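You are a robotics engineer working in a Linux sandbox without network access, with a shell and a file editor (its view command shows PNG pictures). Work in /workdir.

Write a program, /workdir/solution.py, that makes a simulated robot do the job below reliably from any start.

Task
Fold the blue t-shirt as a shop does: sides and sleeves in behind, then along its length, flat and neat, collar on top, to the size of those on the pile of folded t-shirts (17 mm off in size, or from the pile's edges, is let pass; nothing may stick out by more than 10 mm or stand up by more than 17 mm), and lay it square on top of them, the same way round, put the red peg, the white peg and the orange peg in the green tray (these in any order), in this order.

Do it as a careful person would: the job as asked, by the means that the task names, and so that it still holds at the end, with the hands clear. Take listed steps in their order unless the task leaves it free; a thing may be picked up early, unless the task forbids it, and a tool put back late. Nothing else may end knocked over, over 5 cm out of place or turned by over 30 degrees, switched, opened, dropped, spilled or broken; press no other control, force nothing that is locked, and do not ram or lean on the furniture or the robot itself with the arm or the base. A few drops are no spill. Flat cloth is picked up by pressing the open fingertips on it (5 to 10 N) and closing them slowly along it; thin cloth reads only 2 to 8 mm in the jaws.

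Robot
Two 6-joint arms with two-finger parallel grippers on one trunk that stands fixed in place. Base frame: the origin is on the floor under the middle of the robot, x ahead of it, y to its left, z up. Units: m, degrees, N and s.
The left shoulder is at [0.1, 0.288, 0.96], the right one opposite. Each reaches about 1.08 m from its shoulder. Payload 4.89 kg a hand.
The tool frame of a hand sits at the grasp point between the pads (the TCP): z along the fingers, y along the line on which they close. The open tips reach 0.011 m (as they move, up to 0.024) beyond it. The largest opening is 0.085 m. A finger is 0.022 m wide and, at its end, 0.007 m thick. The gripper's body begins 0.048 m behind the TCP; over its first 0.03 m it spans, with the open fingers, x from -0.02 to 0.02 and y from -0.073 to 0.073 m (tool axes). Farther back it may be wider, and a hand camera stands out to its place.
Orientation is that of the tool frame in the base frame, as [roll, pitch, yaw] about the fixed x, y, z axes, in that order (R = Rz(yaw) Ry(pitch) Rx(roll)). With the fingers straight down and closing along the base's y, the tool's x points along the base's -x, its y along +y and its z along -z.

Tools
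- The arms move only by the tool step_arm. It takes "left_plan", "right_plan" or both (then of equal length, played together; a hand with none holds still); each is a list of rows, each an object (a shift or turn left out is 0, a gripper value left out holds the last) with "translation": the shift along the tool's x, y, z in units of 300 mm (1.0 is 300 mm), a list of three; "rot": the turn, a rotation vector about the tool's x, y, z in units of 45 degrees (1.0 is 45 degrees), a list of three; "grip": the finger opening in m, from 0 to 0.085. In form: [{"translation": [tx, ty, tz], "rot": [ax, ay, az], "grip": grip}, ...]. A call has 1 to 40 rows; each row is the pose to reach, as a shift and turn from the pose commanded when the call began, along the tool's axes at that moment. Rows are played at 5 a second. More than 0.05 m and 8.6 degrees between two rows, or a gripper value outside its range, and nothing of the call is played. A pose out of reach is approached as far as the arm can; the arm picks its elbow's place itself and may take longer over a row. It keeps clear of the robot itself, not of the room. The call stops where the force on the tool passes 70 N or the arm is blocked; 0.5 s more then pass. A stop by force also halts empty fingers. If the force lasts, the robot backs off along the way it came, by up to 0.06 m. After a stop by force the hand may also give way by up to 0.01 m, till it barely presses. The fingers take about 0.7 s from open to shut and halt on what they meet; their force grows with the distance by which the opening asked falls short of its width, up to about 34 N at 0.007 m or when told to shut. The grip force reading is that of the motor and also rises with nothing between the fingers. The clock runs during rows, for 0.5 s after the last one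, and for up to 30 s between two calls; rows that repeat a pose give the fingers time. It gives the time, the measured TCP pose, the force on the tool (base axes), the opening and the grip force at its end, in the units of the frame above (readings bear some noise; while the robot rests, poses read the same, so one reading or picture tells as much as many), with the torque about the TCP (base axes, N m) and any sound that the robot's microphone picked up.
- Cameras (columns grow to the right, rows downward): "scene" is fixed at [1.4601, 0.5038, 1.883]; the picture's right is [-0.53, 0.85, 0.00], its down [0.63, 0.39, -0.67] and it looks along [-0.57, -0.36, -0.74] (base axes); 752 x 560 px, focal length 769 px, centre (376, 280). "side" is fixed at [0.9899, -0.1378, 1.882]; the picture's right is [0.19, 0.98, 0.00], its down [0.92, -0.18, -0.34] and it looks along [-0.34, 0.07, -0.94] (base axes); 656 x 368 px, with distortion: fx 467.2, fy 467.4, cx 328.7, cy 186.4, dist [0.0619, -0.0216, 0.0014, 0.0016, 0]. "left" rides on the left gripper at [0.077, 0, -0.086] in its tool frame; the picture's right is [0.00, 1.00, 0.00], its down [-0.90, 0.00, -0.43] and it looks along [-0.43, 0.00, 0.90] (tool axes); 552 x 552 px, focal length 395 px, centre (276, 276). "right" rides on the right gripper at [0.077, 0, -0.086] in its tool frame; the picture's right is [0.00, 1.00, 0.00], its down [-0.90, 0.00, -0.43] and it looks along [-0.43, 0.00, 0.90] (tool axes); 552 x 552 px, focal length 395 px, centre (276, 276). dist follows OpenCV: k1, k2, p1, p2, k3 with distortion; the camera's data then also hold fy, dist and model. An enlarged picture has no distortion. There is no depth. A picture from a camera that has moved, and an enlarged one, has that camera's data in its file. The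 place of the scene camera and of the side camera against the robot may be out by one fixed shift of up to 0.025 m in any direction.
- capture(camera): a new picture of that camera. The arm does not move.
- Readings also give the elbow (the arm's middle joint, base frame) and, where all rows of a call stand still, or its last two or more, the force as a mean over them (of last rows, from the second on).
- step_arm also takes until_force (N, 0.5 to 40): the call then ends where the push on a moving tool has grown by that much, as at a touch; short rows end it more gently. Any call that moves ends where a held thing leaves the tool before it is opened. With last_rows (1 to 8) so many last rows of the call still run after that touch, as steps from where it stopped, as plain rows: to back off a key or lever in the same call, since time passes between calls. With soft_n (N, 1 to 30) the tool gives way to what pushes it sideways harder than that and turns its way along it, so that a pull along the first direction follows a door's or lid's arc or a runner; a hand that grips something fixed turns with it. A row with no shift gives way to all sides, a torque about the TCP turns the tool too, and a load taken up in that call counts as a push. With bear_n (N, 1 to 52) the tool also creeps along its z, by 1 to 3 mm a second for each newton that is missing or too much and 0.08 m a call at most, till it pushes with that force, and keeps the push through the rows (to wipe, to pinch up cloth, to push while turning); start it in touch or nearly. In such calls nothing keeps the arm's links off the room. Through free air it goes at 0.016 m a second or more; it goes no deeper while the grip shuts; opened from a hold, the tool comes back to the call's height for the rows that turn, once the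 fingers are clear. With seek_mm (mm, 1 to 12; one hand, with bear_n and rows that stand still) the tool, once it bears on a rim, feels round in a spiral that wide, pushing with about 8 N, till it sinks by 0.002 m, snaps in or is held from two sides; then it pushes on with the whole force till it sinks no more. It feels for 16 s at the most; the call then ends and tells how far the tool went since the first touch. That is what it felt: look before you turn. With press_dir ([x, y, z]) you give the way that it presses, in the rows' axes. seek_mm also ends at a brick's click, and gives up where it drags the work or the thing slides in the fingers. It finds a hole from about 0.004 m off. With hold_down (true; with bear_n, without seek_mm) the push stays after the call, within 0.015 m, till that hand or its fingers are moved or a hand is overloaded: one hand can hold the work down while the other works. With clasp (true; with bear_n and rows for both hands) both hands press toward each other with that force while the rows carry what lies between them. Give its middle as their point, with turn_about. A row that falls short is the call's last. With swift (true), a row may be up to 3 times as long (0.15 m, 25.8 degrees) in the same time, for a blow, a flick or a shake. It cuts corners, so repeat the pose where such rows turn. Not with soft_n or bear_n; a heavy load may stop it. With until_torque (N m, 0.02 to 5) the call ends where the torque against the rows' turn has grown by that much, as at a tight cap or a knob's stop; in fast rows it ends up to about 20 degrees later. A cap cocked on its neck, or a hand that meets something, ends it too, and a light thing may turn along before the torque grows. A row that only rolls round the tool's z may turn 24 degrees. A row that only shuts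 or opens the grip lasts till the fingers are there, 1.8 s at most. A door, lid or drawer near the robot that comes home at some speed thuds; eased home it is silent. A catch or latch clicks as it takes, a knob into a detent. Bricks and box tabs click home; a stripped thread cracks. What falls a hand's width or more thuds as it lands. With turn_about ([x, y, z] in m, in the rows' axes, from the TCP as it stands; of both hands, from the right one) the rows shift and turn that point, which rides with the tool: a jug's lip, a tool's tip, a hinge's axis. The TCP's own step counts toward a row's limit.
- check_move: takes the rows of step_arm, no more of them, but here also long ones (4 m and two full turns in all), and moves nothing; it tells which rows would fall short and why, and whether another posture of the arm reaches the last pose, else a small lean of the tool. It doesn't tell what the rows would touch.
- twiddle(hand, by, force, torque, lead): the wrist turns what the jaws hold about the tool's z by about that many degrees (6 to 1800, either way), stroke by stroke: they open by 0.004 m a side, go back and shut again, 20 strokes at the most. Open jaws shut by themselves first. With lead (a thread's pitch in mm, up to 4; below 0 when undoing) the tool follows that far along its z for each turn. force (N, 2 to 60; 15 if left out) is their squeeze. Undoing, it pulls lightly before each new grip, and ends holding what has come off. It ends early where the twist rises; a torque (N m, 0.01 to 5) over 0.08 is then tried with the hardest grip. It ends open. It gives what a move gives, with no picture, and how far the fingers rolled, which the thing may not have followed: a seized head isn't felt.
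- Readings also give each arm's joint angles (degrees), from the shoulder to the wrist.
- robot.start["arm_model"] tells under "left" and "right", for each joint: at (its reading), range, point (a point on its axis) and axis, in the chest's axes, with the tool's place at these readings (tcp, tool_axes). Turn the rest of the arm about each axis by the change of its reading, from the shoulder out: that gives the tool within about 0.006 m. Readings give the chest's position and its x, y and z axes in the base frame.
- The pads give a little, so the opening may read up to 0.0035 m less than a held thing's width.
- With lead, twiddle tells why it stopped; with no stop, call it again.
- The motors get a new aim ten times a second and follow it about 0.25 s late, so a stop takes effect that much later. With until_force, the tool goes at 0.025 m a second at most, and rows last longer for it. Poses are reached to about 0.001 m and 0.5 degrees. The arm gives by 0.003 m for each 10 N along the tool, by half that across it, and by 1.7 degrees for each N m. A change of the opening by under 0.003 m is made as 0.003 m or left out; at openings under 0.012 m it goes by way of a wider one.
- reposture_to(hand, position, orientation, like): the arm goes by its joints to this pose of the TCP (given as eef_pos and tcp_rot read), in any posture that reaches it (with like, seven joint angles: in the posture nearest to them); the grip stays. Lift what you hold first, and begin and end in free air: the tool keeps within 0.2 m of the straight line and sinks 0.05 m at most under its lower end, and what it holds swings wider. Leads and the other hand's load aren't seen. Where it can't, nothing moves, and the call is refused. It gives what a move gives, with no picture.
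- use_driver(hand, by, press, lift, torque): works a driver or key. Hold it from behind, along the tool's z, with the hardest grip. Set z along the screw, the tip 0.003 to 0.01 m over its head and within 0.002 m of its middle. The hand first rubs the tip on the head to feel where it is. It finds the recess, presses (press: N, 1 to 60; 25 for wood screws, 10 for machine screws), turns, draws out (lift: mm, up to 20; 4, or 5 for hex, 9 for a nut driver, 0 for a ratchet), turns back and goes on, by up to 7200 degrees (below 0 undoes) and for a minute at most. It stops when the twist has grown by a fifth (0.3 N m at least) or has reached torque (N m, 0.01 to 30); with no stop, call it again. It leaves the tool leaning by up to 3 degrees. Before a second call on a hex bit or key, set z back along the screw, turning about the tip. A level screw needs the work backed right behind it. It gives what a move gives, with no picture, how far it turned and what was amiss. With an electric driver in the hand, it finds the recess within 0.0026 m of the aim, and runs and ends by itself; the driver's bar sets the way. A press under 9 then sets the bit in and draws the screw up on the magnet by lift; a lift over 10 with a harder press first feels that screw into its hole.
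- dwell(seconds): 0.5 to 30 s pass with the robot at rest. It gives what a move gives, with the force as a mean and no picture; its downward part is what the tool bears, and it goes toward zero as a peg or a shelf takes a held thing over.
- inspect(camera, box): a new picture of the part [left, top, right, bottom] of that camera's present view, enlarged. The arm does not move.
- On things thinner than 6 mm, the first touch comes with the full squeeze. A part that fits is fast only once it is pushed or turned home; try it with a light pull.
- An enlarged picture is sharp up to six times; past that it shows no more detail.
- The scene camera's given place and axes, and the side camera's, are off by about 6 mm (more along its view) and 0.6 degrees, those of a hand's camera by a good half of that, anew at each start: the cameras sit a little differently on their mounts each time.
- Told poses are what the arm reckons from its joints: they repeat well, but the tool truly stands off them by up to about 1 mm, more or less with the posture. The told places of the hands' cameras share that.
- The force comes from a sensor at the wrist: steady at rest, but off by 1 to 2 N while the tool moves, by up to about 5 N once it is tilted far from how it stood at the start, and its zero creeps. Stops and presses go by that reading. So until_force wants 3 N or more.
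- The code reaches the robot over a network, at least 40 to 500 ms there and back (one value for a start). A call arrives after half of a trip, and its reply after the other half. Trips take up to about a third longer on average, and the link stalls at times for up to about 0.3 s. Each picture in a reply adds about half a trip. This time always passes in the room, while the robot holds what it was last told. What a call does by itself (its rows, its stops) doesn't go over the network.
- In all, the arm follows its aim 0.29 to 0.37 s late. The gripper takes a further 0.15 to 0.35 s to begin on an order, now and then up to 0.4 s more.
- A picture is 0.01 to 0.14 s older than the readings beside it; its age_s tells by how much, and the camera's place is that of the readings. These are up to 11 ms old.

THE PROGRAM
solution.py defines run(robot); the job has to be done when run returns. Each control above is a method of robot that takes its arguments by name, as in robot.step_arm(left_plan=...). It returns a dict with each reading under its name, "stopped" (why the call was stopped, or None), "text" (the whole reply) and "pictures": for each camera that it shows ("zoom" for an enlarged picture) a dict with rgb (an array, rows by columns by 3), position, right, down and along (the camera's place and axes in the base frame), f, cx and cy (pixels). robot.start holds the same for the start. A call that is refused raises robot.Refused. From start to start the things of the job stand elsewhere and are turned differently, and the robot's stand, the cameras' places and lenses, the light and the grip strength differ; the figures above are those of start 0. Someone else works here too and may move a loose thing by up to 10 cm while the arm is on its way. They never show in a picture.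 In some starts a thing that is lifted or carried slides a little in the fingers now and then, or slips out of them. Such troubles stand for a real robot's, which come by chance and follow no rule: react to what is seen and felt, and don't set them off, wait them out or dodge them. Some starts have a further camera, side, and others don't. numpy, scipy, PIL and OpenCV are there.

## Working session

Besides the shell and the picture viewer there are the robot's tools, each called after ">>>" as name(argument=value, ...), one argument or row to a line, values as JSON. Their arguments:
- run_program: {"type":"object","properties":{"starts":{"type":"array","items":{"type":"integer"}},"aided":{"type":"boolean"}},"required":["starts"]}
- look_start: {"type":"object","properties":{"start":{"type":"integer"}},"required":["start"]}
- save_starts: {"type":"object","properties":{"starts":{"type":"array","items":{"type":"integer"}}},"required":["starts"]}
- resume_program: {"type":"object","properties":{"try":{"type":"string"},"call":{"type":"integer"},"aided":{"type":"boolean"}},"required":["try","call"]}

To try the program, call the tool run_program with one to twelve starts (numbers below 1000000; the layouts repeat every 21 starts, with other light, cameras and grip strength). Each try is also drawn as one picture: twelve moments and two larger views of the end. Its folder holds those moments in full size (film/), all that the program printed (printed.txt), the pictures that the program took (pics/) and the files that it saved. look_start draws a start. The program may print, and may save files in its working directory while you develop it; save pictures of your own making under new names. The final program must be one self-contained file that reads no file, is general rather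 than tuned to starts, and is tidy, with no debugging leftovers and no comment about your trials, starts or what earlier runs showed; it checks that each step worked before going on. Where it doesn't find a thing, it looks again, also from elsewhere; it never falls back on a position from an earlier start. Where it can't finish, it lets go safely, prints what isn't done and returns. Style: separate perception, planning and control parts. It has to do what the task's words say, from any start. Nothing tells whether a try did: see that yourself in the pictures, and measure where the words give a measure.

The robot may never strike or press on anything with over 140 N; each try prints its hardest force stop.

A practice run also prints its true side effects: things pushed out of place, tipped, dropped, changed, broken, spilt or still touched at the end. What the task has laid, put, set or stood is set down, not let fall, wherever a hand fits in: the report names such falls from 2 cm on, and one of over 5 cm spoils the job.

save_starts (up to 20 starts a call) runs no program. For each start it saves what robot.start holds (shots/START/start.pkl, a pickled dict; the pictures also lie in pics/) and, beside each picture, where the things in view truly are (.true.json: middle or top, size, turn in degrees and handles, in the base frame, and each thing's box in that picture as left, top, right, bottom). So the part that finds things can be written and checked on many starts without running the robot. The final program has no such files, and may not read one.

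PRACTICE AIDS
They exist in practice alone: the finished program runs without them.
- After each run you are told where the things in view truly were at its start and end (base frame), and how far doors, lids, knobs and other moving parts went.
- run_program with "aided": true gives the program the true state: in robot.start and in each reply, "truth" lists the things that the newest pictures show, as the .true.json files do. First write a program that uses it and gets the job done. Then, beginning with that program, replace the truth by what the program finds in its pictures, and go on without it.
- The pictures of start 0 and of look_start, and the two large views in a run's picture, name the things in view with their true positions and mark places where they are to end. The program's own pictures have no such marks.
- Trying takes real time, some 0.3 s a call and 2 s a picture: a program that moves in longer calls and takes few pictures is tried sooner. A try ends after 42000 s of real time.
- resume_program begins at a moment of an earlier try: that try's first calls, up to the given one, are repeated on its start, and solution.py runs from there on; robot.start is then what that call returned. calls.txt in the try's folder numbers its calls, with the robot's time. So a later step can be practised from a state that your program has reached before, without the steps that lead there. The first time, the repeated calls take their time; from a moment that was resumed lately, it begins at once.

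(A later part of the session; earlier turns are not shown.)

```bash
cd /workdir && for d in runs/032_start*; do echo "== $d"; grep -E "TROUBLE|NOT DONE|   near|folded|   off|thin pinch|cuff" $d/log.txt | cut -c1-190; done
```

```text
== runs/032_start100
NOT DONE folding the t-shirt onto the pile the t-shirt was not found
== runs/032_start101
   near [-0.085 -0.085 -0.086 -0.085 -0.082] corner [0.156 0.422]
   cuff [0.209 0.143]
   folded [0.685 0.078] -84.6 [0.176 0.42 ] out 0.0076 sides [0.094 0.087 0.08  0.082 0.088 0.088 0.084] [-0.091 -0.09  -0.089 -0.087 -0.084 -0.085 -0.089]
   folded [ 0.7   -0.076] 99.0 [0.179 0.239] out 0.0113 sides [0.084 0.084 0.1   0.097 0.092 0.089 0.088] [-0.09  -0.09  -0.089 -0.09  -0.09  -0.092 -0.094]
TROUBLE Trouble('the t-shirt is not folded neatly to size') ['fold_length', 'see_folded']
   near [-0.087 -0.089 -0.092 -0.094 -0.096] corner [0.154 0.431]
   cuff [0.194 0.157]
   folded [0.707 0.079] -89.7 [0.172 0.427] out 0.0036 sides [0.09  0.087 0.082 0.083 0.086 0.086 0.087] [-0.087 -0.087 -0.086 -0.086 -0.087 -0.086 -0.084]
   folded [ 0.71  -0.067] 92.7 [0.179 0.234] out 0.0049 sides [0.078 0.092 0.094 0.092 0.089 0.087 0.086] [-0.088 -0.088 -0.088 -0.09  -0.09  -0.093 -0.092]
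   folded [0.708 0.066] 257.9 [0.166 0.225] out 0.0068 sides [0.069 0.084 0.084 0.084 0.083 0.082 0.082] [-0.079 -0.082 -0.082 -0.084 -0.085 -0.088 -0.089]
TROUBLE Trouble('the t-shirt is not folded neatly to size') ['beside_pile', 'see_folded']
   near [-0.086 -0.089 -0.093 -0.092 -0.094] corner [0.153 0.435]
   cuff [0.189 0.144]
   folded [0.713 0.07 ] -88.1 [0.174 0.427] out 0.0089 sides [0.095 0.089 0.086 0.086 0.086 0.087 0.087] [-0.088 -0.088 -0.088 -0.087 -0.085 -0.083 -0.083]
   folded [ 0.726 -0.069] 93.7 [0.181 0.227] out 0.0057 sides [0.085 0.091 0.091 0.09  0.09  0.089 0.089] [-0.089 -0.092 -0.091 -0.09  -0.09  -0.089 -0.092]
   folded [0.715 0.066] 258.9 [0.168 0.22 ] out 0.0077 sides [0.076 0.086 0.085 0.084 0.084 0.083 0.083] [-0.084 -0.085 -0.084 -0.082 -0.083 -0.085 -0.09 ]
TROUBLE Trouble('the t-shirt is not folded neatly to size') ['beside_pile', 'see_folded']
   near [-0.097 -0.092 -0.092 -0.089 -0.088] corner [0.155 0.429]
   cuff [0.21  0.138]
   folded [0.714 0.104] 89.5 [0.184 0.425] out 0.0073 sides [0.095 0.096 0.094 0.093 0.091 0.088 0.089] [-0.099 -0.095 -0.093 -0.09  -0.091 -0.09  -0.09 ]
   folded [0.715 0.24 ] 267.5 [0.184 0.226] out 0.0036 sides [0.092 0.092 0.091 0.093 0.092 0.092 0.095] [-0.089 -0.093 -0.093 -0.092 -0.091 -0.092 -0.092]
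   folded [0.708 0.071] 268.9 [0.184 0.227] out 0.0043 sides [0.093 0.093 0.092 0.092 0.091 0.092 0.095] [-0.09  -0.093 -0.095 -0.092 -0.092 -0.091 -0.092]
   folded [0.708 0.071] 268.9 [0.185 0.228] out 0.0039 sides [0.093 0.093 0.092 0.092 0.092 0.092 0.096] [-0.09  -0.093 -0.094 -0.092 -0.092 -0.092 -0.092]
   folded [ 0.721 -0.195] 266.2 [0.192 0.233] out 0.006 sides [0.102 0.099 0.096 0.096 0.094 0.093 0.096] [-0.097 -0.102 -0.099 -0.096 -0.092 -0.093 -0.093]
   off [0.004 0.004] -0.4069308585035287 0.006827359276881606 0.003234233325560984
== runs/032_start102
   near [-0.098 -0.098 -0.101 -0.101 -0.101] corner [0.155 0.437]
   cuff [0.207 0.144]
   folded [0.724 0.069] -90.1 [0.18  0.431] out 0.0078 sides [0.099 0.094 0.09  0.09  0.09  0.089 0.089] [-0.092 -0.09  -0.09  -0.09  -0.088 -0.087 -0.082]
   folded [ 0.725 -0.052] 92.0 [0.188 0.209] out 0.0036 sides [0.094 0.095 0.096 0.095 0.093 0.092 0.092] [-0.093 -0.095 -0.095 -0.094 -0.092 -0.091 -0.091]
TROUBLE Trouble('the t-shirt is not folded neatly to size') ['fold_length', 'see_folded']
   near [-0.089 -0.09  -0.095 -0.096 -0.096] corner [0.153 0.43 ]
   cuff [0.195 0.142]
   folded [0.721 0.104] 89.3 [0.184 0.43 ] out 0.0027 sides [0.092 0.092 0.093 0.092 0.093 0.092 0.09 ] [-0.09  -0.092 -0.091 -0.091 -0.093 -0.092 -0.088]
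   folded [0.722 0.24 ] 269.2 [0.18  0.209] out 0.0055 sides [0.085 0.088 0.09  0.09  0.09  0.091 0.093] [-0.086 -0.088 -0.089 -0.09  -0.091 -0.091 -0.094]
TROUBLE Trouble('the t-shirt is not folded neatly to size') ['fold_length', 'see_folded']
   near [-0.094 -0.092 -0.092 -0.097 -0.095] corner [0.157 0.422]
   cuff [0.208 0.144]
   folded [0.721 0.105] 86.5 [0.185 0.427] out 0.0041 sides [0.091 0.094 0.093 0.093 0.093 0.092 0.092] [-0.097 -0.093 -0.091 -0.087 -0.09  -0.095 -0.094]
   folded [0.729 0.245] 267.3 [0.187 0.211] out 0.0104 sides [0.089 0.091 0.092 0.093 0.094 0.094 0.095] [-0.089 -0.093 -0.094 -0.094 -0.094 -0.094 -0.097]
TROUBLE Trouble('the t-shirt is not folded neatly to size') ['fold_length', 'see_folded']
   near [-0.087 -0.089 -0.095 -0.097 -0.099] corner [0.154 0.428]
   cuff [0.189 0.151]
   folded [0.724 0.095] 87.3 [0.191 0.432] out 0.0035 sides [0.092 0.096 0.097 0.097 0.096 0.095 0.091] [-0.096 -0.095 -0.095 -0.092 -0.096 -0.097 -0.094]
   folded [0.728 0.24 ] 265.7 [0.193 0.231] out 0.0055 sides [0.09  0.091 0.092 0.095 0.096 0.096 0.098] [-0.083 -0.098 -0.099 -0.099 -0.097 -0.095 -0.093]
   folded [0.711 0.1  ] 269.2 [0.194 0.23 ] out 0.0042 sides [0.091 0.093 0.093 0.097 0.096 0.097 0.097] [-0.083 -0.098 -0.1   -0.1   -0.098 -0.095 -0.092]
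   folded [0.712 0.099] 269.3 [0.193 0.23 ] out 0.0054 sides [0.091 0.092 0.093 0.096 0.096 0.097 0.097] [-0.084 -0.097 -0.1   -0.101 -0.099 -0.095 -0.093]
   folded [ 0.717 -0.168] 267.4 [0.194 0.23 ] out 0.006 sides [0.101 0.1   0.097 0.098 0.098 0.098 0.099] [-0.089 -0.102 -0.1   -0.099 -0.096 -0.093 -0.092]
   off [-0.002  0.002] 0.6732089716579139 0.006085508793656005 0.0
== runs/032_start103
   near [-0.086 -0.087 -0.09  -0.093 -0.095] corner [0.153 0.43 ]
   cuff [0.203 0.14 ]
   folded [ 0.699 -0.097] -82.8 [0.183 0.425] out 0.0047 sides [0.093 0.089 0.088 0.09  0.091 0.091 0.09 ] [-0.093 -0.094 -0.092 -0.092 -0.091 -0.092 -0.093]
   folded [ 0.716 -0.236] 100.6 [0.188 0.221] out 0.0054 sides [0.076 0.098 0.098 0.096 0.094 0.091 0.089] [-0.094 -0.093 -0.095 -0.094 -0.094 -0.095 -0.097]
   folded [0.713 0.06 ] 266.2 [0.191 0.226] out 0.0057 sides [0.08  0.101 0.1   0.098 0.096 0.093 0.092] [-0.096 -0.095 -0.096 -0.095 -0.094 -0.096 -0.099]
   folded [0.712 0.061] 266.3 [0.194 0.228] out 0.0064 sides [0.082 0.102 0.102 0.1   0.097 0.094 0.093] [-0.096 -0.098 -0.097 -0.096 -0.096 -0.097 -0.098]
   folded [ 0.706 -0.198] 264.3 [0.191 0.224] out 0.0071 sides [0.09  0.102 0.101 0.098 0.096 0.092 0.09 ] [-0.099 -0.101 -0.099 -0.096 -0.094 -0.094 -0.094]
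   off [ 0.004 -0.001] -0.46344913966572676 0.006086299584015006 0.0
== runs/032_start104
   near [-0.086 -0.085 -0.088 -0.087 -0.09 ] corner [0.153 0.437]
   cuff [0.195 0.156]
   folded [ 0.703 -0.102] -87.2 [0.173 0.432] out 0.0105 sides [0.096 0.091 0.086 0.085 0.087 0.086 0.086] [-0.093 -0.092 -0.089 -0.087 -0.085 -0.085 -0.085]
   folded [ 0.719 -0.247] 85.9 [0.186 0.228] out 0.0044 sides [0.096 0.094 0.093 0.093 0.092 0.092 0.092] [-0.094 -0.095 -0.095 -0.094 -0.093 -0.091 -0.09 ]
   folded [0.707 0.058] 272.4 [0.185 0.226] out 0.0032 sides [0.096 0.093 0.09  0.092 0.093 0.092 0.091] [-0.095 -0.094 -0.094 -0.092 -0.092 -0.091 -0.091]
   folded [0.706 0.057] 272.3 [0.185 0.227] out 0.004 sides [0.096 0.094 0.09  0.092 0.093 0.092 0.091] [-0.095 -0.095 -0.094 -0.093 -0.092 -0.092 -0.09 ]
   folded [ 0.726 -0.199] 270.5 [0.187 0.221] out 0.0062 sides [0.1   0.097 0.092 0.092 0.093 0.094 0.091] [-0.098 -0.097 -0.097 -0.094 -0.093 -0.093 -0.092]
   off [-0.003  0.002] 0.6819914750936391 0.0065832320149316614 0.0
== runs/032_start105
   near [-0.09  -0.091 -0.094 -0.093 -0.096] corner [0.157 0.431]
   cuff [0.193 0.168]
   folded [0.773 0.076] -87.8 [0.182 0.431] out 0.0048 sides [0.094 0.093 0.09  0.09  0.091 0.091 0.088] [-0.092 -0.094 -0.093 -0.091 -0.089 -0.089 -0.09 ]
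   folded [ 0.785 -0.047] 92.4 [0.191 0.215] out 0.0048 sides [0.099 0.098 0.097 0.096 0.095 0.093 0.093] [-0.098 -0.098 -0.097 -0.096 -0.094 -0.093 -0.094]
TROUBLE Trouble('the t-shirt is not folded neatly to size') ['fold_length', 'see_folded']
   near [-0.103 -0.095 -0.095 -0.093 -0.089] corner [0.142 0.421]
   cuff [0.215 0.129]
   folded [0.748 0.101] 84.3 [0.167 0.414] out 0.0171 sides [0.095 0.09  0.084 0.082 0.08  0.075 0.07 ] [-0.085 -0.084 -0.08  -0.079 -0.08  -0.093 -0.099]
TROUBLE Trouble('the t-shirt is not folded neatly to size') ['fold_second_side', 'see_folded']
   near [-0.08  -0.081 -0.087 -0.091 -0.093] corner [0.155 0.423]
   cuff [0.194 0.143]
   folded [0.774 0.098] 89.8 [0.185 0.428] out 0.0088 sides [0.092 0.094 0.092 0.094 0.093 0.093 0.09 ] [-0.096 -0.092 -0.089 -0.089 -0.092 -0.092 -0.093]
   folded [0.775 0.243] 271.5 [0.18 0.22] out 0.007 sides [0.089 0.089 0.09  0.09  0.09  0.089 0.09 ] [-0.09  -0.089 -0.09  -0.091 -0.091 -0.091 -0.09 ]
   folded [0.761 0.067] 269.5 [0.18 0.22] out 0.0075 sides [0.09  0.09  0.091 0.091 0.09  0.09  0.091] [-0.087 -0.087 -0.09  -0.09  -0.09  -0.09  -0.09 ]
   folded [0.762 0.068] 269.6 [0.181 0.223] out 0.0068 sides [0.09  0.091 0.092 0.091 0.091 0.091 0.091] [-0.09  -0.088 -0.089 -0.091 -0.09  -0.09  -0.089]
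   folded [ 0.771 -0.19 ] 267.3 [0.182 0.218] out 0.0113 sides [0.097 0.099 0.094 0.091 0.089 0.09  0.09 ] [-0.095 -0.094 -0.092 -0.091 -0.09  -0.089 -0.089]
TROUBLE Trouble('the t-shirt is not folded neatly to size') ['check_stack', 'check_stack', 'see_folded']
   near [-0.085 -0.079 -0.076 -0.07  -0.069] corner [0.149 0.425]
TROUBLE Trouble('the first side is not folded straight') ['fold_first_side']
   near [-0.087 -0.086 -0.091 -0.094 -0.095] corner [0.156 0.43 ]
   cuff [0.193 0.137]
   folded [0.773 0.091] 88.7 [0.18 0.43] out 0.0057 sides [0.09  0.091 0.088 0.089 0.089 0.087 0.084] [-0.095 -0.097 -0.089 -0.089 -0.09  -0.091 -0.091]
   folded [0.778 0.222] 268.4 [0.183 0.217] out 0.0021 sides [0.089 0.091 0.093 0.093 0.091 0.091 0.091] [-0.092 -0.091 -0.09  -0.091 -0.092 -0.093 -0.092]
TROUBLE Trouble('the t-shirt is not folded neatly to size') ['fold_length', 'see_folded']
   near [-0.088 -0.085 -0.088 -0.089 -0.088] corner [0.155 0.433]
   cuff [0.206 0.141]
   folded [0.764 0.082] -88.1 [0.178 0.43 ] out 0.007 sides [0.091 0.089 0.085 0.086 0.089 0.09  0.088] [-0.091 -0.09  -0.089 -0.088 -0.088 -0.089 -0.089]
   folded [ 0.77  -0.051] 94.3 [0.184 0.224] out 0.0074 sides [0.085 0.098 0.096 0.094 0.092 0.09  0.088] [-0.094 -0.092 -0.094 -0.093 -0.091 -0.09  -0.091]
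   folded [0.767 0.07 ] 263.2 [0.179 0.221] out 0.0068 sides [0.083 0.096 0.095 0.093 0.09  0.087 0.084] [-0.093 -0.09  -0.09  -0.089 -0.087 -0.088 -0.087]
   folded [0.763 0.067] 268.6 [0.179 0.224] out 0.0062 sides [0.083 0.096 0.094 0.092 0.09  0.087 0.083] [-0.093 -0.091 -0.091 -0.089 -0.088 -0.087 -0.088]
   folded [0.763 0.067] 268.7 [0.18  0.223] out 0.0073 sides [0.082 0.096 0.094 0.092 0.09  0.087 0.083] [-0.093 -0.09  -0.09  -0.09  -0.088 -0.088 -0.088]
   folded [ 0.77  -0.198] 266.0 [0.186 0.223] out 0.0087 sides [0.099 0.103 0.1   0.096 0.092 0.088 0.084] [-0.097 -0.094 -0.092 -0.09  -0.088 -0.086 -0.089]
   off [0.006 0.002] -1.792054527893015 0.010969800888331521 0.0
== runs/032_start106
   near [-0.082 -0.084 -0.088 -0.09  -0.094] corner [0.153 0.431]
   cuff [0.2   0.146]
   folded [ 0.683 -0.106] -79.9 [0.173 0.427] out 0.0122 sides [0.097 0.087 0.079 0.082 0.085 0.085 0.087] [-0.093 -0.091 -0.089 -0.087 -0.086 -0.087 -0.087]
   folded [ 0.709 -0.233] 101.4 [0.178 0.202] out 0.011 sides [0.091 0.092 0.091 0.09  0.089 0.088 0.088] [-0.09  -0.09  -0.091 -0.088 -0.088 -0.087 -0.087]
TROUBLE Trouble('the t-shirt is not folded neatly to size') ['fold_length', 'see_folded']
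   near [-0.075 -0.08  -0.084 -0.089 -0.096] corner [0.154 0.427]
TROUBLE Trouble('the first side is not folded straight') ['fold_first_side']
   near [-0.078 -0.081 -0.086 -0.087 -0.087] corner [0.156 0.425]
   cuff [0.201 0.145]
   folded [ 0.68  -0.098] -80.5 [0.179 0.43 ] out 0.006 sides [0.094 0.089 0.084 0.086 0.089 0.09  0.087] [-0.091 -0.091 -0.09  -0.091 -0.09  -0.088 -0.088]
   folded [ 0.709 -0.234] 93.5 [0.18  0.209] out 0.0072 sides [0.09  0.09  0.09  0.091 0.09  0.09  0.091] [-0.09  -0.09  -0.09  -0.09  -0.091 -0.091 -0.092]
TROUBLE Trouble('the t-shirt is not folded neatly to size') ['fold_length', 'see_folded']
   near [-0.079 -0.078 -0.08  -0.084 -0.088] corner [0.152 0.431]
   cuff [0.206 0.134]
   folded [ 0.706 -0.077] 85.6 [0.177 0.432] out 0.0044 sides [0.088 0.087 0.087 0.087 0.088 0.089 0.092] [-0.089 -0.089 -0.086 -0.088 -0.092 -0.093 -0.09 ]
   folded [0.721 0.051] 265.6 [0.179 0.218] out 0.0041 sides [0.091 0.091 0.09  0.09  0.091 0.092 0.091] [-0.086 -0.093 -0.091 -0.091 -0.088 -0.088 -0.088]
   folded [0.707 0.064] 269.0 [0.18  0.224] out 0.0049 sides [0.091 0.092 0.09  0.09  0.091 0.092 0.092] [-0.084 -0.094 -0.092 -0.09  -0.088 -0.087 -0.088]
   folded [0.707 0.064] 269.0 [0.179 0.224] out 0.0054 sides [0.091 0.092 0.09  0.09  0.091 0.093 0.093] [-0.084 -0.093 -0.092 -0.09  -0.088 -0.087 -0.087]
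   folded [ 0.702 -0.195] 268.3 [0.18  0.218] out 0.0073 sides [0.097 0.094 0.089 0.089 0.091 0.09  0.089] [-0.09  -0.092 -0.091 -0.09  -0.088 -0.086 -0.085]
   off [-0.007  0.001] -0.11263981131162382 0.012431771097757296 0.0
== runs/032_start107
   near [-0.089 -0.089 -0.092 -0.09  -0.09 ] corner [0.154 0.421]
   cuff [0.195 0.138]
   folded [0.758 0.08 ] -89.1 [0.177 0.426] out 0.0117 sides [0.098 0.092 0.087 0.086 0.087 0.086 0.089] [-0.09  -0.094 -0.092 -0.09  -0.089 -0.086 -0.082]
   folded [ 0.767 -0.052] 92.2 [0.196 0.216] out 0.0041 sides [0.097 0.098 0.099 0.099 0.099 0.098 0.097] [-0.098 -0.097 -0.097 -0.098 -0.098 -0.097 -0.099]
TROUBLE Trouble('the t-shirt is not folded neatly to size') ['fold_length', 'see_folded']
   near [-0.078 -0.082 -0.086 -0.091 -0.097] corner [0.152 0.433]
   cuff [0.202 0.144]
   folded [0.753 0.102] 89.1 [0.178 0.433] out 0.0033 sides [0.089 0.089 0.087 0.087 0.087 0.089 0.09 ] [-0.086 -0.088 -0.089 -0.09  -0.092 -0.091 -0.085]
   folded [0.757 0.23 ] 270.0 [0.183 0.206] out 0.0023 sides [0.084 0.092 0.092 0.091 0.091 0.088 0.088] [-0.088 -0.091 -0.091 -0.093 -0.092 -0.092 -0.092]
TROUBLE Trouble('the t-shirt is not folded neatly to size') ['fold_length', 'see_folded']
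   near [-0.079 -0.08  -0.083 -0.089 -0.095] corner [0.16  0.424]
   cuff [0.207 0.141]
   folded [0.751 0.072] -85.3 [0.177 0.421] out 0.0062 sides [0.093 0.091 0.088 0.087 0.087 0.087 0.087] [-0.095 -0.095 -0.092 -0.089 -0.088 -0.089 -0.09 ]
   folded [ 0.768 -0.077] 95.8 [0.187 0.234] out 0.0089 sides [0.092 0.095 0.095 0.093 0.092 0.092 0.096] [-0.094 -0.094 -0.093 -0.093 -0.093 -0.094 -0.095]
   folded [0.758 0.063] 264.2 [0.176 0.224] out 0.0085 sides [0.086 0.09  0.089 0.088 0.087 0.088 0.092] [-0.086 -0.087 -0.087 -0.087 -0.088 -0.089 -0.09 ]
   folded [0.755 0.064] 267.8 [0.177 0.227] out 0.0075 sides [0.087 0.091 0.09  0.088 0.087 0.088 0.091] [-0.089 -0.088 -0.088 -0.088 -0.088 -0.089 -0.09 ]
   folded [0.754 0.065] 268.1 [0.179 0.229] out 0.0059 sides [0.089 0.093 0.091 0.089 0.088 0.088 0.091] [-0.091 -0.09  -0.089 -0.09  -0.089 -0.091 -0.089]
   folded [ 0.761 -0.208] 264.7 [0.19  0.234] out 0.0076 sides [0.096 0.099 0.099 0.096 0.093 0.09  0.09 ] [-0.101 -0.098 -0.096 -0.094 -0.093 -0.094 -0.093]
   off [0.004 0.011] 0.504320034925172 0.014146742059828132 0.0
== runs/032_start96
   near [-0.081 -0.081 -0.083 -0.084 -0.086] corner [0.152 0.43 ]
   cuff [0.202 0.146]
   folded [ 0.701 -0.098] -87.7 [0.173 0.428] out 0.0043 sides [0.092 0.086 0.084 0.087 0.087 0.087 0.086] [-0.089 -0.088 -0.086 -0.086 -0.085 -0.086 -0.087]
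   folded [ 0.704 -0.221] 93.3 [0.172 0.204] out 0.0103 sides [0.086 0.086 0.086 0.086 0.085 0.085 0.087] [-0.087 -0.084 -0.085 -0.086 -0.086 -0.085 -0.087]
TROUBLE Trouble('the t-shirt is not folded neatly to size') ['fold_length', 'see_folded']
   near [-0.075 -0.073 -0.074 -0.075 -0.08 ] corner [0.155 0.425]
TROUBLE Trouble('the first side is not folded straight') ['fold_first_side']
   near [-0.076 -0.081 -0.082 -0.085 -0.086] corner [0.154 0.422]
   cuff [0.194 0.152]
   folded [ 0.699 -0.078] 87.2 [0.176 0.426] out 0.012 sides [0.091 0.093 0.093 0.09  0.09  0.087 0.086] [-0.098 -0.085 -0.084 -0.086 -0.088 -0.087 -0.085]
   folded [0.717 0.047] 265.6 [0.182 0.22 ] out 0.0051 sides [0.094 0.091 0.09  0.09  0.09  0.091 0.093] [-0.092 -0.09  -0.09  -0.091 -0.092 -0.091 -0.091]
   folded [0.706 0.062] 269.5 [0.182 0.221] out 0.0049 sides [0.095 0.092 0.091 0.091 0.091 0.091 0.093] [-0.093 -0.09  -0.089 -0.091 -0.092 -0.09  -0.09 ]
   folded [0.706 0.062] 269.5 [0.182 0.221] out 0.0054 sides [0.095 0.093 0.091 0.091 0.091 0.091 0.095] [-0.091 -0.088 -0.089 -0.091 -0.09  -0.09  -0.089]
   folded [ 0.696 -0.197] 269.2 [0.185 0.216] out 0.0101 sides [0.103 0.101 0.095 0.093 0.092 0.092 0.092] [-0.099 -0.097 -0.093 -0.094 -0.092 -0.09  -0.086]
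TROUBLE Trouble('the t-shirt is not folded neatly to size') ['check_stack', 'check_stack', 'see_folded']
   near [-0.071 -0.074 -0.079 -0.084 -0.089] corner [0.154 0.428]
TROUBLE Trouble('the first side is not folded straight') ['fold_first_side']
   near [-0.074 -0.075 -0.079 -0.082 -0.086] corner [0.154 0.424]
TROUBLE Trouble('the first side is not folded straight') ['fold_first_side']
TROUBLE Trouble('the t-shirt did not land flat') ['fold_first_side']
   near [-0.082 -0.079 -0.077 -0.08  -0.081] corner [0.153 0.43 ]
   cuff [0.201 0.147]
   folded [ 0.679 -0.101] -79.6 [0.173 0.426] out 0.0067 sides [0.093 0.087 0.082 0.08  0.084 0.088 0.087] [-0.09  -0.089 -0.086 -0.085 -0.085 -0.087 -0.087]
   folded [ 0.708 -0.233] 102.9 [0.175 0.219] out 0.0055 sides [0.085 0.09  0.091 0.089 0.088 0.087 0.088] [-0.088 -0.087 -0.088 -0.088 -0.087 -0.086 -0.087]
   folded [0.705 0.068] 266.4 [0.178 0.222] out 0.0058 sides [0.087 0.094 0.094 0.091 0.089 0.088 0.089] [-0.09  -0.09  -0.089 -0.088 -0.089 -0.087 -0.088]
   folded [0.705 0.067] 266.4 [0.179 0.223] out 0.0042 sides [0.087 0.093 0.093 0.091 0.089 0.088 0.089] [-0.09  -0.089 -0.09  -0.088 -0.089 -0.088 -0.088]
   folded [ 0.679 -0.198] 267.8 [0.18  0.219] out 0.0072 sides [0.093 0.095 0.094 0.091 0.088 0.086 0.085] [-0.097 -0.094 -0.092 -0.089 -0.086 -0.086 -0.087]
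   off [-0.008  0.001] 2.5984827917609437 0.017368495234000567 0.0
TROUBLE Trouble('the t-shirt does not lie square on the pile') ['check_stack', 'check_stack']
NOT DONE folding the t-shirt onto the pile the t-shirt does not lie square on the pile
== runs/032_start97
   near [-0.076 -0.083 -0.084 -0.087 -0.09 ] corner [0.159 0.421]
   cuff [0.204 0.15 ]
   folded [ 0.725 -0.107] -87.3 [0.183 0.424] out 0.0053 sides [0.096 0.093 0.089 0.089 0.091 0.091 0.09 ] [-0.09  -0.094 -0.096 -0.094 -0.092 -0.09  -0.088]
   folded [ 0.737 -0.248] 86.6 [0.187 0.213] out 0.0041 sides [0.091 0.094 0.094 0.095 0.095 0.093 0.091] [-0.095 -0.093 -0.094 -0.093 -0.093 -0.095 -0.097]
TROUBLE Trouble('the t-shirt is not folded neatly to size') ['fold_length', 'see_folded']
   near [-0.082 -0.084 -0.085 -0.088 -0.088] corner [0.162 0.427]
   cuff [0.201 0.148]
   folded [ 0.723 -0.114] -87.9 [0.191 0.422] out 0.0086 sides [0.102 0.102 0.094 0.091 0.091 0.095 0.096] [-0.096 -0.102 -0.1   -0.098 -0.094 -0.094 -0.089]
   folded [ 0.728 -0.24 ] 94.9 [0.192 0.208] out 0.003 sides [0.095 0.096 0.097 0.097 0.096 0.096 0.098] [-0.096 -0.093 -0.096 -0.099 -0.099 -0.096 -0.096]
TROUBLE Trouble('the t-shirt is not folded neatly to size') ['fold_length', 'see_folded']
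   near [-0.089 -0.088 -0.089 -0.09  -0.093] corner [0.154 0.425]
   cuff [0.214 0.13 ]
   folded [ 0.728 -0.074] 88.5 [0.183 0.424] out 0.0051 sides [0.093 0.091 0.091 0.093 0.093 0.092 0.09 ] [-0.093 -0.092 -0.087 -0.086 -0.084 -0.092 -0.093]
   folded [0.735 0.062] 269.0 [0.183 0.217] out 0.0057 sides [0.089 0.086 0.091 0.093 0.093 0.092 0.091] [-0.082 -0.092 -0.092 -0.092 -0.091 -0.091 -0.092]
TROUBLE Trouble('the t-shirt is not folded neatly to size') ['fold_length', 'see_folded']
   near [-0.083 -0.086 -0.09  -0.092 -0.097] corner [0.153 0.426]
   cuff [0.198 0.148]
   folded [ 0.724 -0.1  ] -90.1 [0.177 0.42 ] out 0.0064 sides [0.096 0.09  0.085 0.087 0.089 0.087 0.092] [-0.089 -0.089 -0.089 -0.09  -0.088 -0.087 -0.085]
   folded [ 0.727 -0.245] 91.1 [0.182 0.227] out 0.0043 sides [0.076 0.09  0.091 0.092 0.092 0.091 0.089] [-0.087 -0.087 -0.088 -0.091 -0.093 -0.093 -0.094]
   folded [0.727 0.054] 264.3 [0.181 0.225] out 0.0049 sides [0.075 0.092 0.092 0.093 0.091 0.089 0.088] [-0.089 -0.089 -0.089 -0.09  -0.093 -0.095 -0.094]
   folded [0.716 0.064] 269.3 [0.181 0.227] out 0.0044 sides [0.074 0.091 0.091 0.092 0.09  0.088 0.087] [-0.09  -0.089 -0.09  -0.09  -0.093 -0.095 -0.095]
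   folded [0.716 0.064] 269.1 [0.181 0.227] out 0.0043 sides [0.075 0.091 0.091 0.092 0.091 0.088 0.087] [-0.089 -0.089 -0.089 -0.09  -0.093 -0.095 -0.095]
   folded [ 0.717 -0.202] 267.7 [0.19 0.22] out 0.0061 sides [0.086 0.101 0.101 0.097 0.095 0.092 0.087] [-0.098 -0.097 -0.096 -0.095 -0.094 -0.094 -0.094]
   off [-0.001  0.001] -0.5328320168806044 0.005820547697561601 0.0006393004389995544
== runs/032_start98
   near [-0.083 -0.086 -0.089 -0.091 -0.094] corner [0.153 0.429]
   cuff [0.202 0.146]
   folded [ 0.7   -0.074] 82.9 [0.182 0.428] out 0.0047 sides [0.091 0.094 0.093 0.091 0.09  0.09  0.091] [-0.092 -0.092 -0.09  -0.091 -0.093 -0.091 -0.089]
   folded [0.724 0.061] 262.2 [0.182 0.225] out 0.0044 sides [0.091 0.09  0.09  0.091 0.091 0.092 0.093] [-0.083 -0.092 -0.092 -0.091 -0.09  -0.09  -0.09 ]
   folded [0.713 0.064] 268.3 [0.181 0.226] out 0.0039 sides [0.09  0.09  0.09  0.091 0.091 0.091 0.093] [-0.085 -0.091 -0.092 -0.091 -0.09  -0.089 -0.09 ]
   folded [0.713 0.065] 268.0 [0.181 0.227] out 0.0038 sides [0.091 0.09  0.089 0.091 0.091 0.091 0.093] [-0.084 -0.091 -0.092 -0.09  -0.09  -0.09  -0.09 ]
   folded [ 0.712 -0.195] 266.1 [0.188 0.221] out 0.0064 sides [0.097 0.097 0.095 0.094 0.092 0.09  0.089] [-0.1   -0.1   -0.095 -0.094 -0.093 -0.092 -0.092]
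   off [-0.003  0.   ] 1.177742033439074 0.006132033709967621 0.0
== runs/032_start99
   near [-0.088 -0.086 -0.089 -0.089 -0.089] corner [0.154 0.437]
   cuff [0.207 0.139]
   folded [ 0.729 -0.102] -88.6 [0.185 0.431] out 0.0054 sides [0.098 0.096 0.091 0.089 0.089 0.092 0.095] [-0.095 -0.094 -0.093 -0.093 -0.092 -0.091 -0.09 ]
   folded [ 0.735 -0.232] 90.7 [0.182 0.218] out 0.0044 sides [0.093 0.09  0.09  0.091 0.091 0.091 0.093] [-0.09  -0.091 -0.093 -0.092 -0.091 -0.089 -0.091]
   folded [0.719 0.061] 266.9 [0.183 0.217] out 0.0038 sides [0.093 0.092 0.092 0.091 0.091 0.091 0.093] [-0.091 -0.094 -0.093 -0.092 -0.09  -0.09  -0.091]
   folded [0.719 0.062] 267.0 [0.183 0.217] out 0.0045 sides [0.094 0.092 0.092 0.092 0.092 0.091 0.093] [-0.091 -0.094 -0.093 -0.091 -0.09  -0.09  -0.091]
TROUBLE Trouble('the t-shirt is not folded neatly to size') ['beside_pile', 'see_folded']
   near [-0.099 -0.098 -0.099 -0.1   -0.1  ] corner [0.151 0.435]
   cuff [0.197 0.154]
   folded [ 0.731 -0.101] -89.9 [0.186 0.431] out 0.0042 sides [0.096 0.095 0.09  0.09  0.093 0.094 0.089] [-0.093 -0.093 -0.093 -0.093 -0.093 -0.092 -0.088]
   folded [ 0.732 -0.241] 92.8 [0.187 0.226] out 0.0038 sides [0.085 0.094 0.092 0.093 0.094 0.093 0.09 ] [-0.094 -0.092 -0.093 -0.092 -0.093 -0.095 -0.097]
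   folded [0.723 0.065] 266.1 [0.186 0.22 ] out 0.0099 sides [0.084 0.094 0.093 0.094 0.094 0.092 0.089] [-0.094 -0.092 -0.093 -0.091 -0.093 -0.094 -0.096]
TROUBLE Trouble('the t-shirt is not folded neatly to size') ['beside_pile', 'see_folded']
   near [-0.092 -0.09  -0.094 -0.099 -0.103] corner [0.152 0.436]
   cuff [0.188 0.149]
   folded [ 0.727 -0.079] 84.3 [0.187 0.433] out 0.0062 sides [0.093 0.094 0.091 0.092 0.093 0.096 0.099] [-0.092 -0.091 -0.09  -0.093 -0.096 -0.095 -0.095]
   folded [0.727 0.043] 268.1 [0.196 0.213] out 0.0114 sides [0.104 0.098 0.098 0.099 0.098 0.096 0.095] [-0.101 -0.101 -0.101 -0.098 -0.097 -0.095 -0.093]
TROUBLE Trouble('the t-shirt is not folded neatly to size') ['fold_length', 'see_folded']
   near [-0.096 -0.096 -0.097 -0.101 -0.103] corner [0.155 0.432]
   cuff [0.193 0.144]
   folded [ 0.727 -0.078] 87.8 [0.187 0.431] out 0.0057 sides [0.093 0.095 0.094 0.094 0.093 0.094 0.091] [-0.098 -0.091 -0.092 -0.09  -0.093 -0.094 -0.094]
   folded [0.722 0.046] 267.4 [0.185 0.218] out 0.0107 sides [0.097 0.09  0.09  0.091 0.093 0.094 0.095] [-0.09  -0.092 -0.093 -0.093 -0.092 -0.091 -0.088]
TROUBLE Trouble('the t-shirt is not folded neatly to size') ['fold_length', 'see_folded']
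   near [-0.102 -0.095 -0.096 -0.097 -0.096] corner [0.154 0.436]
   cuff [0.203 0.148]
   folded [ 0.724 -0.103] -88.3 [0.184 0.428] out 0.0048 sides [0.095 0.092 0.089 0.089 0.092 0.092 0.09 ] [-0.097 -0.094 -0.092 -0.092 -0.091 -0.093 -0.094]
   folded [ 0.727 -0.241] 91.1 [0.184 0.23 ] out 0.0056 sides [0.088 0.091 0.095 0.093 0.091 0.09  0.091] [-0.092 -0.091 -0.099 -0.093 -0.091 -0.093 -0.093]
   folded [0.721 0.062] 266.7 [0.185 0.229] out 0.0068 sides [0.09  0.092 0.096 0.095 0.092 0.092 0.092] [-0.091 -0.09  -0.098 -0.093 -0.092 -0.092 -0.093]
   folded [0.722 0.062] 266.4 [0.185 0.228] out 0.0065 sides [0.09  0.093 0.096 0.095 0.093 0.092 0.092] [-0.091 -0.089 -0.098 -0.093 -0.092 -0.092 -0.092]
   folded [ 0.727 -0.199] 264.4 [0.186 0.223] out 0.0081 sides [0.097 0.098 0.096 0.094 0.091 0.09  0.091] [-0.099 -0.097 -0.1   -0.093 -0.091 -0.092 -0.091]
   off [ 0.009 -0.001] -1.6611439553496439 0.013720462507098241 0.004248348708088143
```

```bash
cd /workdir && cat dev/tl.py dev/mont.py dev/z_dev.py dev/x9.py dev/res.py | head -170; ls runs/032_start102 | head -80 | tr '\n' ' '
```

```text
import sys,json,time,glob,os
for _f in sorted(glob.glob('/workdir/src/[a-c]*.py')): exec(compile(open(_f).read(),_f,'exec'))
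np.set_printoptions(precision=3,suppress=True,linewidth=200)
def load(f):
    p=json.load(open(f[:-4]+'.json')); p['rgb']=cv2.imread(f)[...,::-1].copy(); return p
def show(plan,lines=(),label='',pts=()):
    o=plan.rgb.astype('f4'); o=np.clip(255*(o/max(1,np.percentile(o.max(-1),90))*0.85)**0.85,0,255).astype('u1')[...,::-1].copy()
    o[~plan.seen]//=2
    for L,c in lines:
        for p in L:
            r,cc=(p-plan.corner)/plan.step; cv2.circle(o,(int(round(cc)),int(round(r))),0,c,-1)
    for p in pts:
        r,cc=(np.array(p[:2])-plan.corner)/plan.step; cv2.drawMarker(o,(int(round(cc)),int(round(r))),(0,0,255),0,7,1)
    o=o[::-1,::-1].copy(); cv2.putText(o,label,(3,13),0,0.42,(0,0,0),3);cv2.putText(o,label,(3,13),0,0.42,(0,255,255),1); return o
def tile(out,ims,cols):
    H=max(i.shape[0] for i in ims);W=max(i.shape[1] for i in ims)
    ims=[cv2.copyMakeBorder(i,0,H-i.shape[0],0,W-i.shape[1],0) for i in ims]
    while len(ims)%cols: ims.append(np.zeros_like(ims[0]))
    cv2.imwrite(out,np.vstack([np.hstack(ims[r:r+cols]) for r in range(0,len(ims),cols)]))
#!/usr/bin/env python3
"""mont.py out cols size files..."""
import sys,cv2,numpy as np,os
out,cols,size=sys.argv[1],int(sys.argv[2]),int(sys.argv[3]); ims=[]
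for f in sys.argv[4:]:
    im=cv2.imread(f)
    if im is None: continue
    s=size/im.shape[1] if im.shape[1]>im.shape[0] else 0.8*size/im.shape[0]; im=cv2.resize(im,None,fx=s,fy=s,interpolation=cv2.INTER_AREA if s<1 else cv2.INTER_CUBIC)
    p=f.split('/'); lab=(p[-3][-10:]+' ' if len(p)>2 and p[-2] in('pics','film') else p[-2][-10:]+' ' if len(p)>1 else '')+p[-1][:-4]
    cv2.putText(im,lab,(3,14),0,0.45,(0,0,0),3);cv2.putText(im,lab,(3,14),0,0.45,(0,255,255),1)
    ims.append(im)
H=max(i.shape[0] for i in ims);W=max(i.shape[1] for i in ims)
ims=[cv2.copyMakeBorder(i,0,H-i.shape[0],0,W-i.shape[1],0) for i in ims]
while len(ims)%cols: ims.append(np.zeros_like(ims[0]))
cv2.imwrite(out,np.vstack([np.hstack(ims[r:r+cols]) for r in range(0,len(ims),cols)]))


import time, json
np.set_printoptions(precision=3,suppress=True,linewidth=200)
_log=None
def log(*a):
    global _log
    if _log is None: _log=open('log.txt','w')
    print(*a,file=_log,flush=True)
class Spy:
    """logs calls and saves pictures (development only)"""
    def __init__(s,r):
        s.r=r; s.start=r.start; s.n=0; s.t0=time.time(); s.clock=r.start['clock']; s.Refused=r.Refused; s.tag='v'
        s.truth={t['name']:t for t in r.start.get('truth',[])}
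    def step_arm(s,**kw):
        t=time.time(); r=s.r.step_arm(**kw); s.n+=1
        txt=''
        for h in HANDS:
            if h+'_plan' in kw:
                n=len(kw[h+'_plan']); M=Rotation.from_euler("xyz",r[h+"_tcp_rot"],degrees=True).as_matrix(); q=pose_from_axes(r[h+'_eef_pos']+PAD_END*M[:,2],M,0)
                if norm(q[:3]-rest_pose(h)[:3])>0.01: txt+=f" | {h[0]} {q[:3]} {np.round(q[3:]).astype(int)} F{np.round(r[h+'_wrist_force'],1)} w{r[h+'_gripper_width']}"
        log(f"#{s.n} t{r['clock']:.0f}+{r['clock']-s.clock:.1f} {n}r R{time.time()-s.t0:.0f}{txt} {(r['stopped'] or '')[:110]} {r.get('sound') or ''}")
        s.clock=r['clock']; return r
    def capture(s,camera):
        r=s.r.capture(camera=camera); s.n+=1
        s.truth.update({t['name']:t for t in r.get('truth',[])})
        t={t['name']:t for t in r.get('truth',[])}.get('blue t-shirt'); p=r['pictures'][camera]
        log(f'#{s.n} PIC',camera,s.tag,*(('own',t['own_corners'],'neck',t['neck'],'top',t['top_z']) if t and s.tag[:3] not in ('the','sca') else ()))
        name=f'v{s.n:03d}_{s.tag}'
        cv2.imwrite(name+'.png',p['rgb'][...,::-1])
        json.dump({k:np.asarray(v).tolist() for k,v in p.items() if k!='rgb'}|{'truth':t,'all':r.get('truth'),'gains':np.asarray(s.arms.gains.get(camera,1.0)).tolist()},open(name+'.json','w'))
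        return r
    def __getattr__(s,k): return getattr(s.r,k)
def snap(a,tag,cam='scene'):
    a.robot.tag=tag; a.robot.capture(cam)
def spied(robot):
    s=Spy(robot); s.arms=Arms(s); return s.arms
def true(a,*names):
    log('   TRUE',*[(n,a.robot.truth[n]['centre'],a.robot.truth[n]['yaw']) for n in names if n in a.robot.truth])

_stack = Folding.check_stack
def check_stack(s):
    s.table.send({}); zoom(s.arms, 'on', s.table.pile.origin, z=0.8)
    try: _stack(s)
    finally: oblique(s, 'obl', s.table.pile.origin, 0.8, 'right')
Folding.check_stack = check_stack


class DevTable(Table):
    def __init__(s, arms, pile=None):
        s.arms, s.z, s.edge, s.topped, s.lane = arms, 0.7402, 0.58, False, 0.65
        arms.gains = {'right': np.array([1.054, 1, 0.890]), 'left': np.array([1.058, 1, 0.830])}
        s.top = Box([0.93, -0.3025], 90, [0.7, 1.325])
        s.tray = Box([0.68, -0.69], -90, TRAY_SIZE)
        s.pile_home = Box([0.919, -0.686], 151, PILE_SIZE); s.pile = pile or s.pile_home
        s.basket = Box([1.121, 0.239], 0, BASKET_SIZE); s.basket_home = Box([0.907, 0.124], -4, BASKET_SIZE)
        s.pegs = {c: Box([0.652, y], 0, PEG_SIZE) for c, y in (('red', -0.492), ('white', -0.442), ('orange', -0.391))}

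SC = {'position': None}
def zoom(a, tag, xy, half=0.2, cam='scene', z=0.77):
    s = a.robot
    if cam not in SC:
        SC[cam] = s.r.capture(camera=cam)['pictures'][cam]; s.n += 1
    p = SC[cam]; loc = np.array([p['right'], p['down'], p['along']]) @ (np.r_[xy[:2], z] - p['position'])
    c = np.array([p['cx'], p['cy']]) + p['f'] * loc[:2] / loc[2]; r = p['f'] * half / loc[2]
    H, W = p['rgb'].shape[:2]
    box = [int(max(c[0] - r, 0)), int(max(c[1] - 0.8 * r, 0)), int(min(c[0] + r, W - 1)), int(min(c[1] + 0.8 * r, H - 1))]
    rep = s.r.inspect(camera=cam, box=box); s.n += 1
    t = {t['name']: t for t in rep.get('truth', [])}.get('blue t-shirt')
    log(f'#{s.n} ZOOM', tag, t and {k: t[k] for k in t if k != 'name'}); log('   PILE', [(x['centre'], x['yaw']) for x in rep.get('truth', []) if x['name'].startswith('folded')])
    im = rep['pictures']['zoom']['rgb']
    cv2.imwrite(f'z{s.n:03d}_{tag}.png', (255 * (im[..., ::-1] / 255.) ** 0.7).astype(np.uint8))

def oblique(sh, tag, xy, z, hand, turn=0, dist=0.3, lean=50):
    a = sh.arms; away = outward(hand, xy) + turn
    q = pose((0, 0), 0, away, lean * unit(away))
    pitch = np.radians(90 - lean - 25.5 + 14)
    q[:3] = np.r_[xy[:2], z] - np.r_[dist * np.cos(pitch) * unit(away), -dist * np.sin(pitch)] - axes(q) @ CAMERA_PLACE
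    q[2] = max(q[2], sh.z + 0.1)
    sh.table.send({hand: q}, {hand: OPEN}); a.robot.tag = tag; a.look(hand)

def begin(robot, pile=None):
    a = spied(robot); t = DevTable(a, pile); sh = Folding(t)
    return a, t, sh

def stereo(sh, tag, xy, z, hand='right'):
    a = sh.arms
    q = look_pose(hand, [*xy, z], 0.3, 0)
    for dy in (-0.05, 0.05):
        sh.table.send({hand: shifted(q, [0, dy])}, {hand: OPEN}); a.robot.tag = tag; a.look(hand)

def pat(sh, hand, p, closing, z, force=8, opening=0.04):
    a, t = sh.arms, sh.table
    q = pinch_pose(hand, p, z, closing, outward(hand, p), opening)
    t.send({hand: shifted(q, z=0.05)}, {hand: opening})
    a.lower({hand: shifted(q, z=-0.01)}, force); a.lift([hand], 0.05)
calls.txt film film.png log.txt pics printed.txt solution.py v002_scan.json v002_scan.png v003_scan.json v003_scan.png v005_scan.json v005_scan.png v006_scan.json v006_scan.png v008_scan.json v008_scan.png v009_scan.json v009_scan.png v011_the_basket.json v011_the_basket.png v013_the_pile.json v013_the_pile.png v017_the_white_peg.json v017_the_white_peg.png v026_the_white_peg.json v026_the_white_peg.png v028_the_orange_peg.json v028_the_orange_peg.png v037_the_orange_peg.json v037_the_orange_peg.png v039_state.json v039_state.png v041_basket.json v041_basket.png v049_hang.json v049_hang.png v051_hang.json v051_hang.png v061_the_basket.json v061_the_basket.png v069_the_basket.json v069_the_basket.png v073_hang.json v073_hang.png v075_hang.json v075_hang.png v078_hang.json v078_hang.png v080_hang.json v080_hang.png v086_dhang.json v086_dhang.png v092_state.json v092_state.png v101_hang.json v101_hang.png v103_hang.json v103_hang.png v106_hang.json v106_hang.png v108_hang.json v108_hang.png v114_dhang.json v114_dhang.png v120_state.json v120_state.png v129_hang.json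 v129_hang.png v131_hang.json v131_hang.png v134_hang.json v134_hang.png v136_hang.json v136_hang.png v142_dhang.json v142_dhang.png v148_state.json v148_state.png v155_sidehang.json 
```

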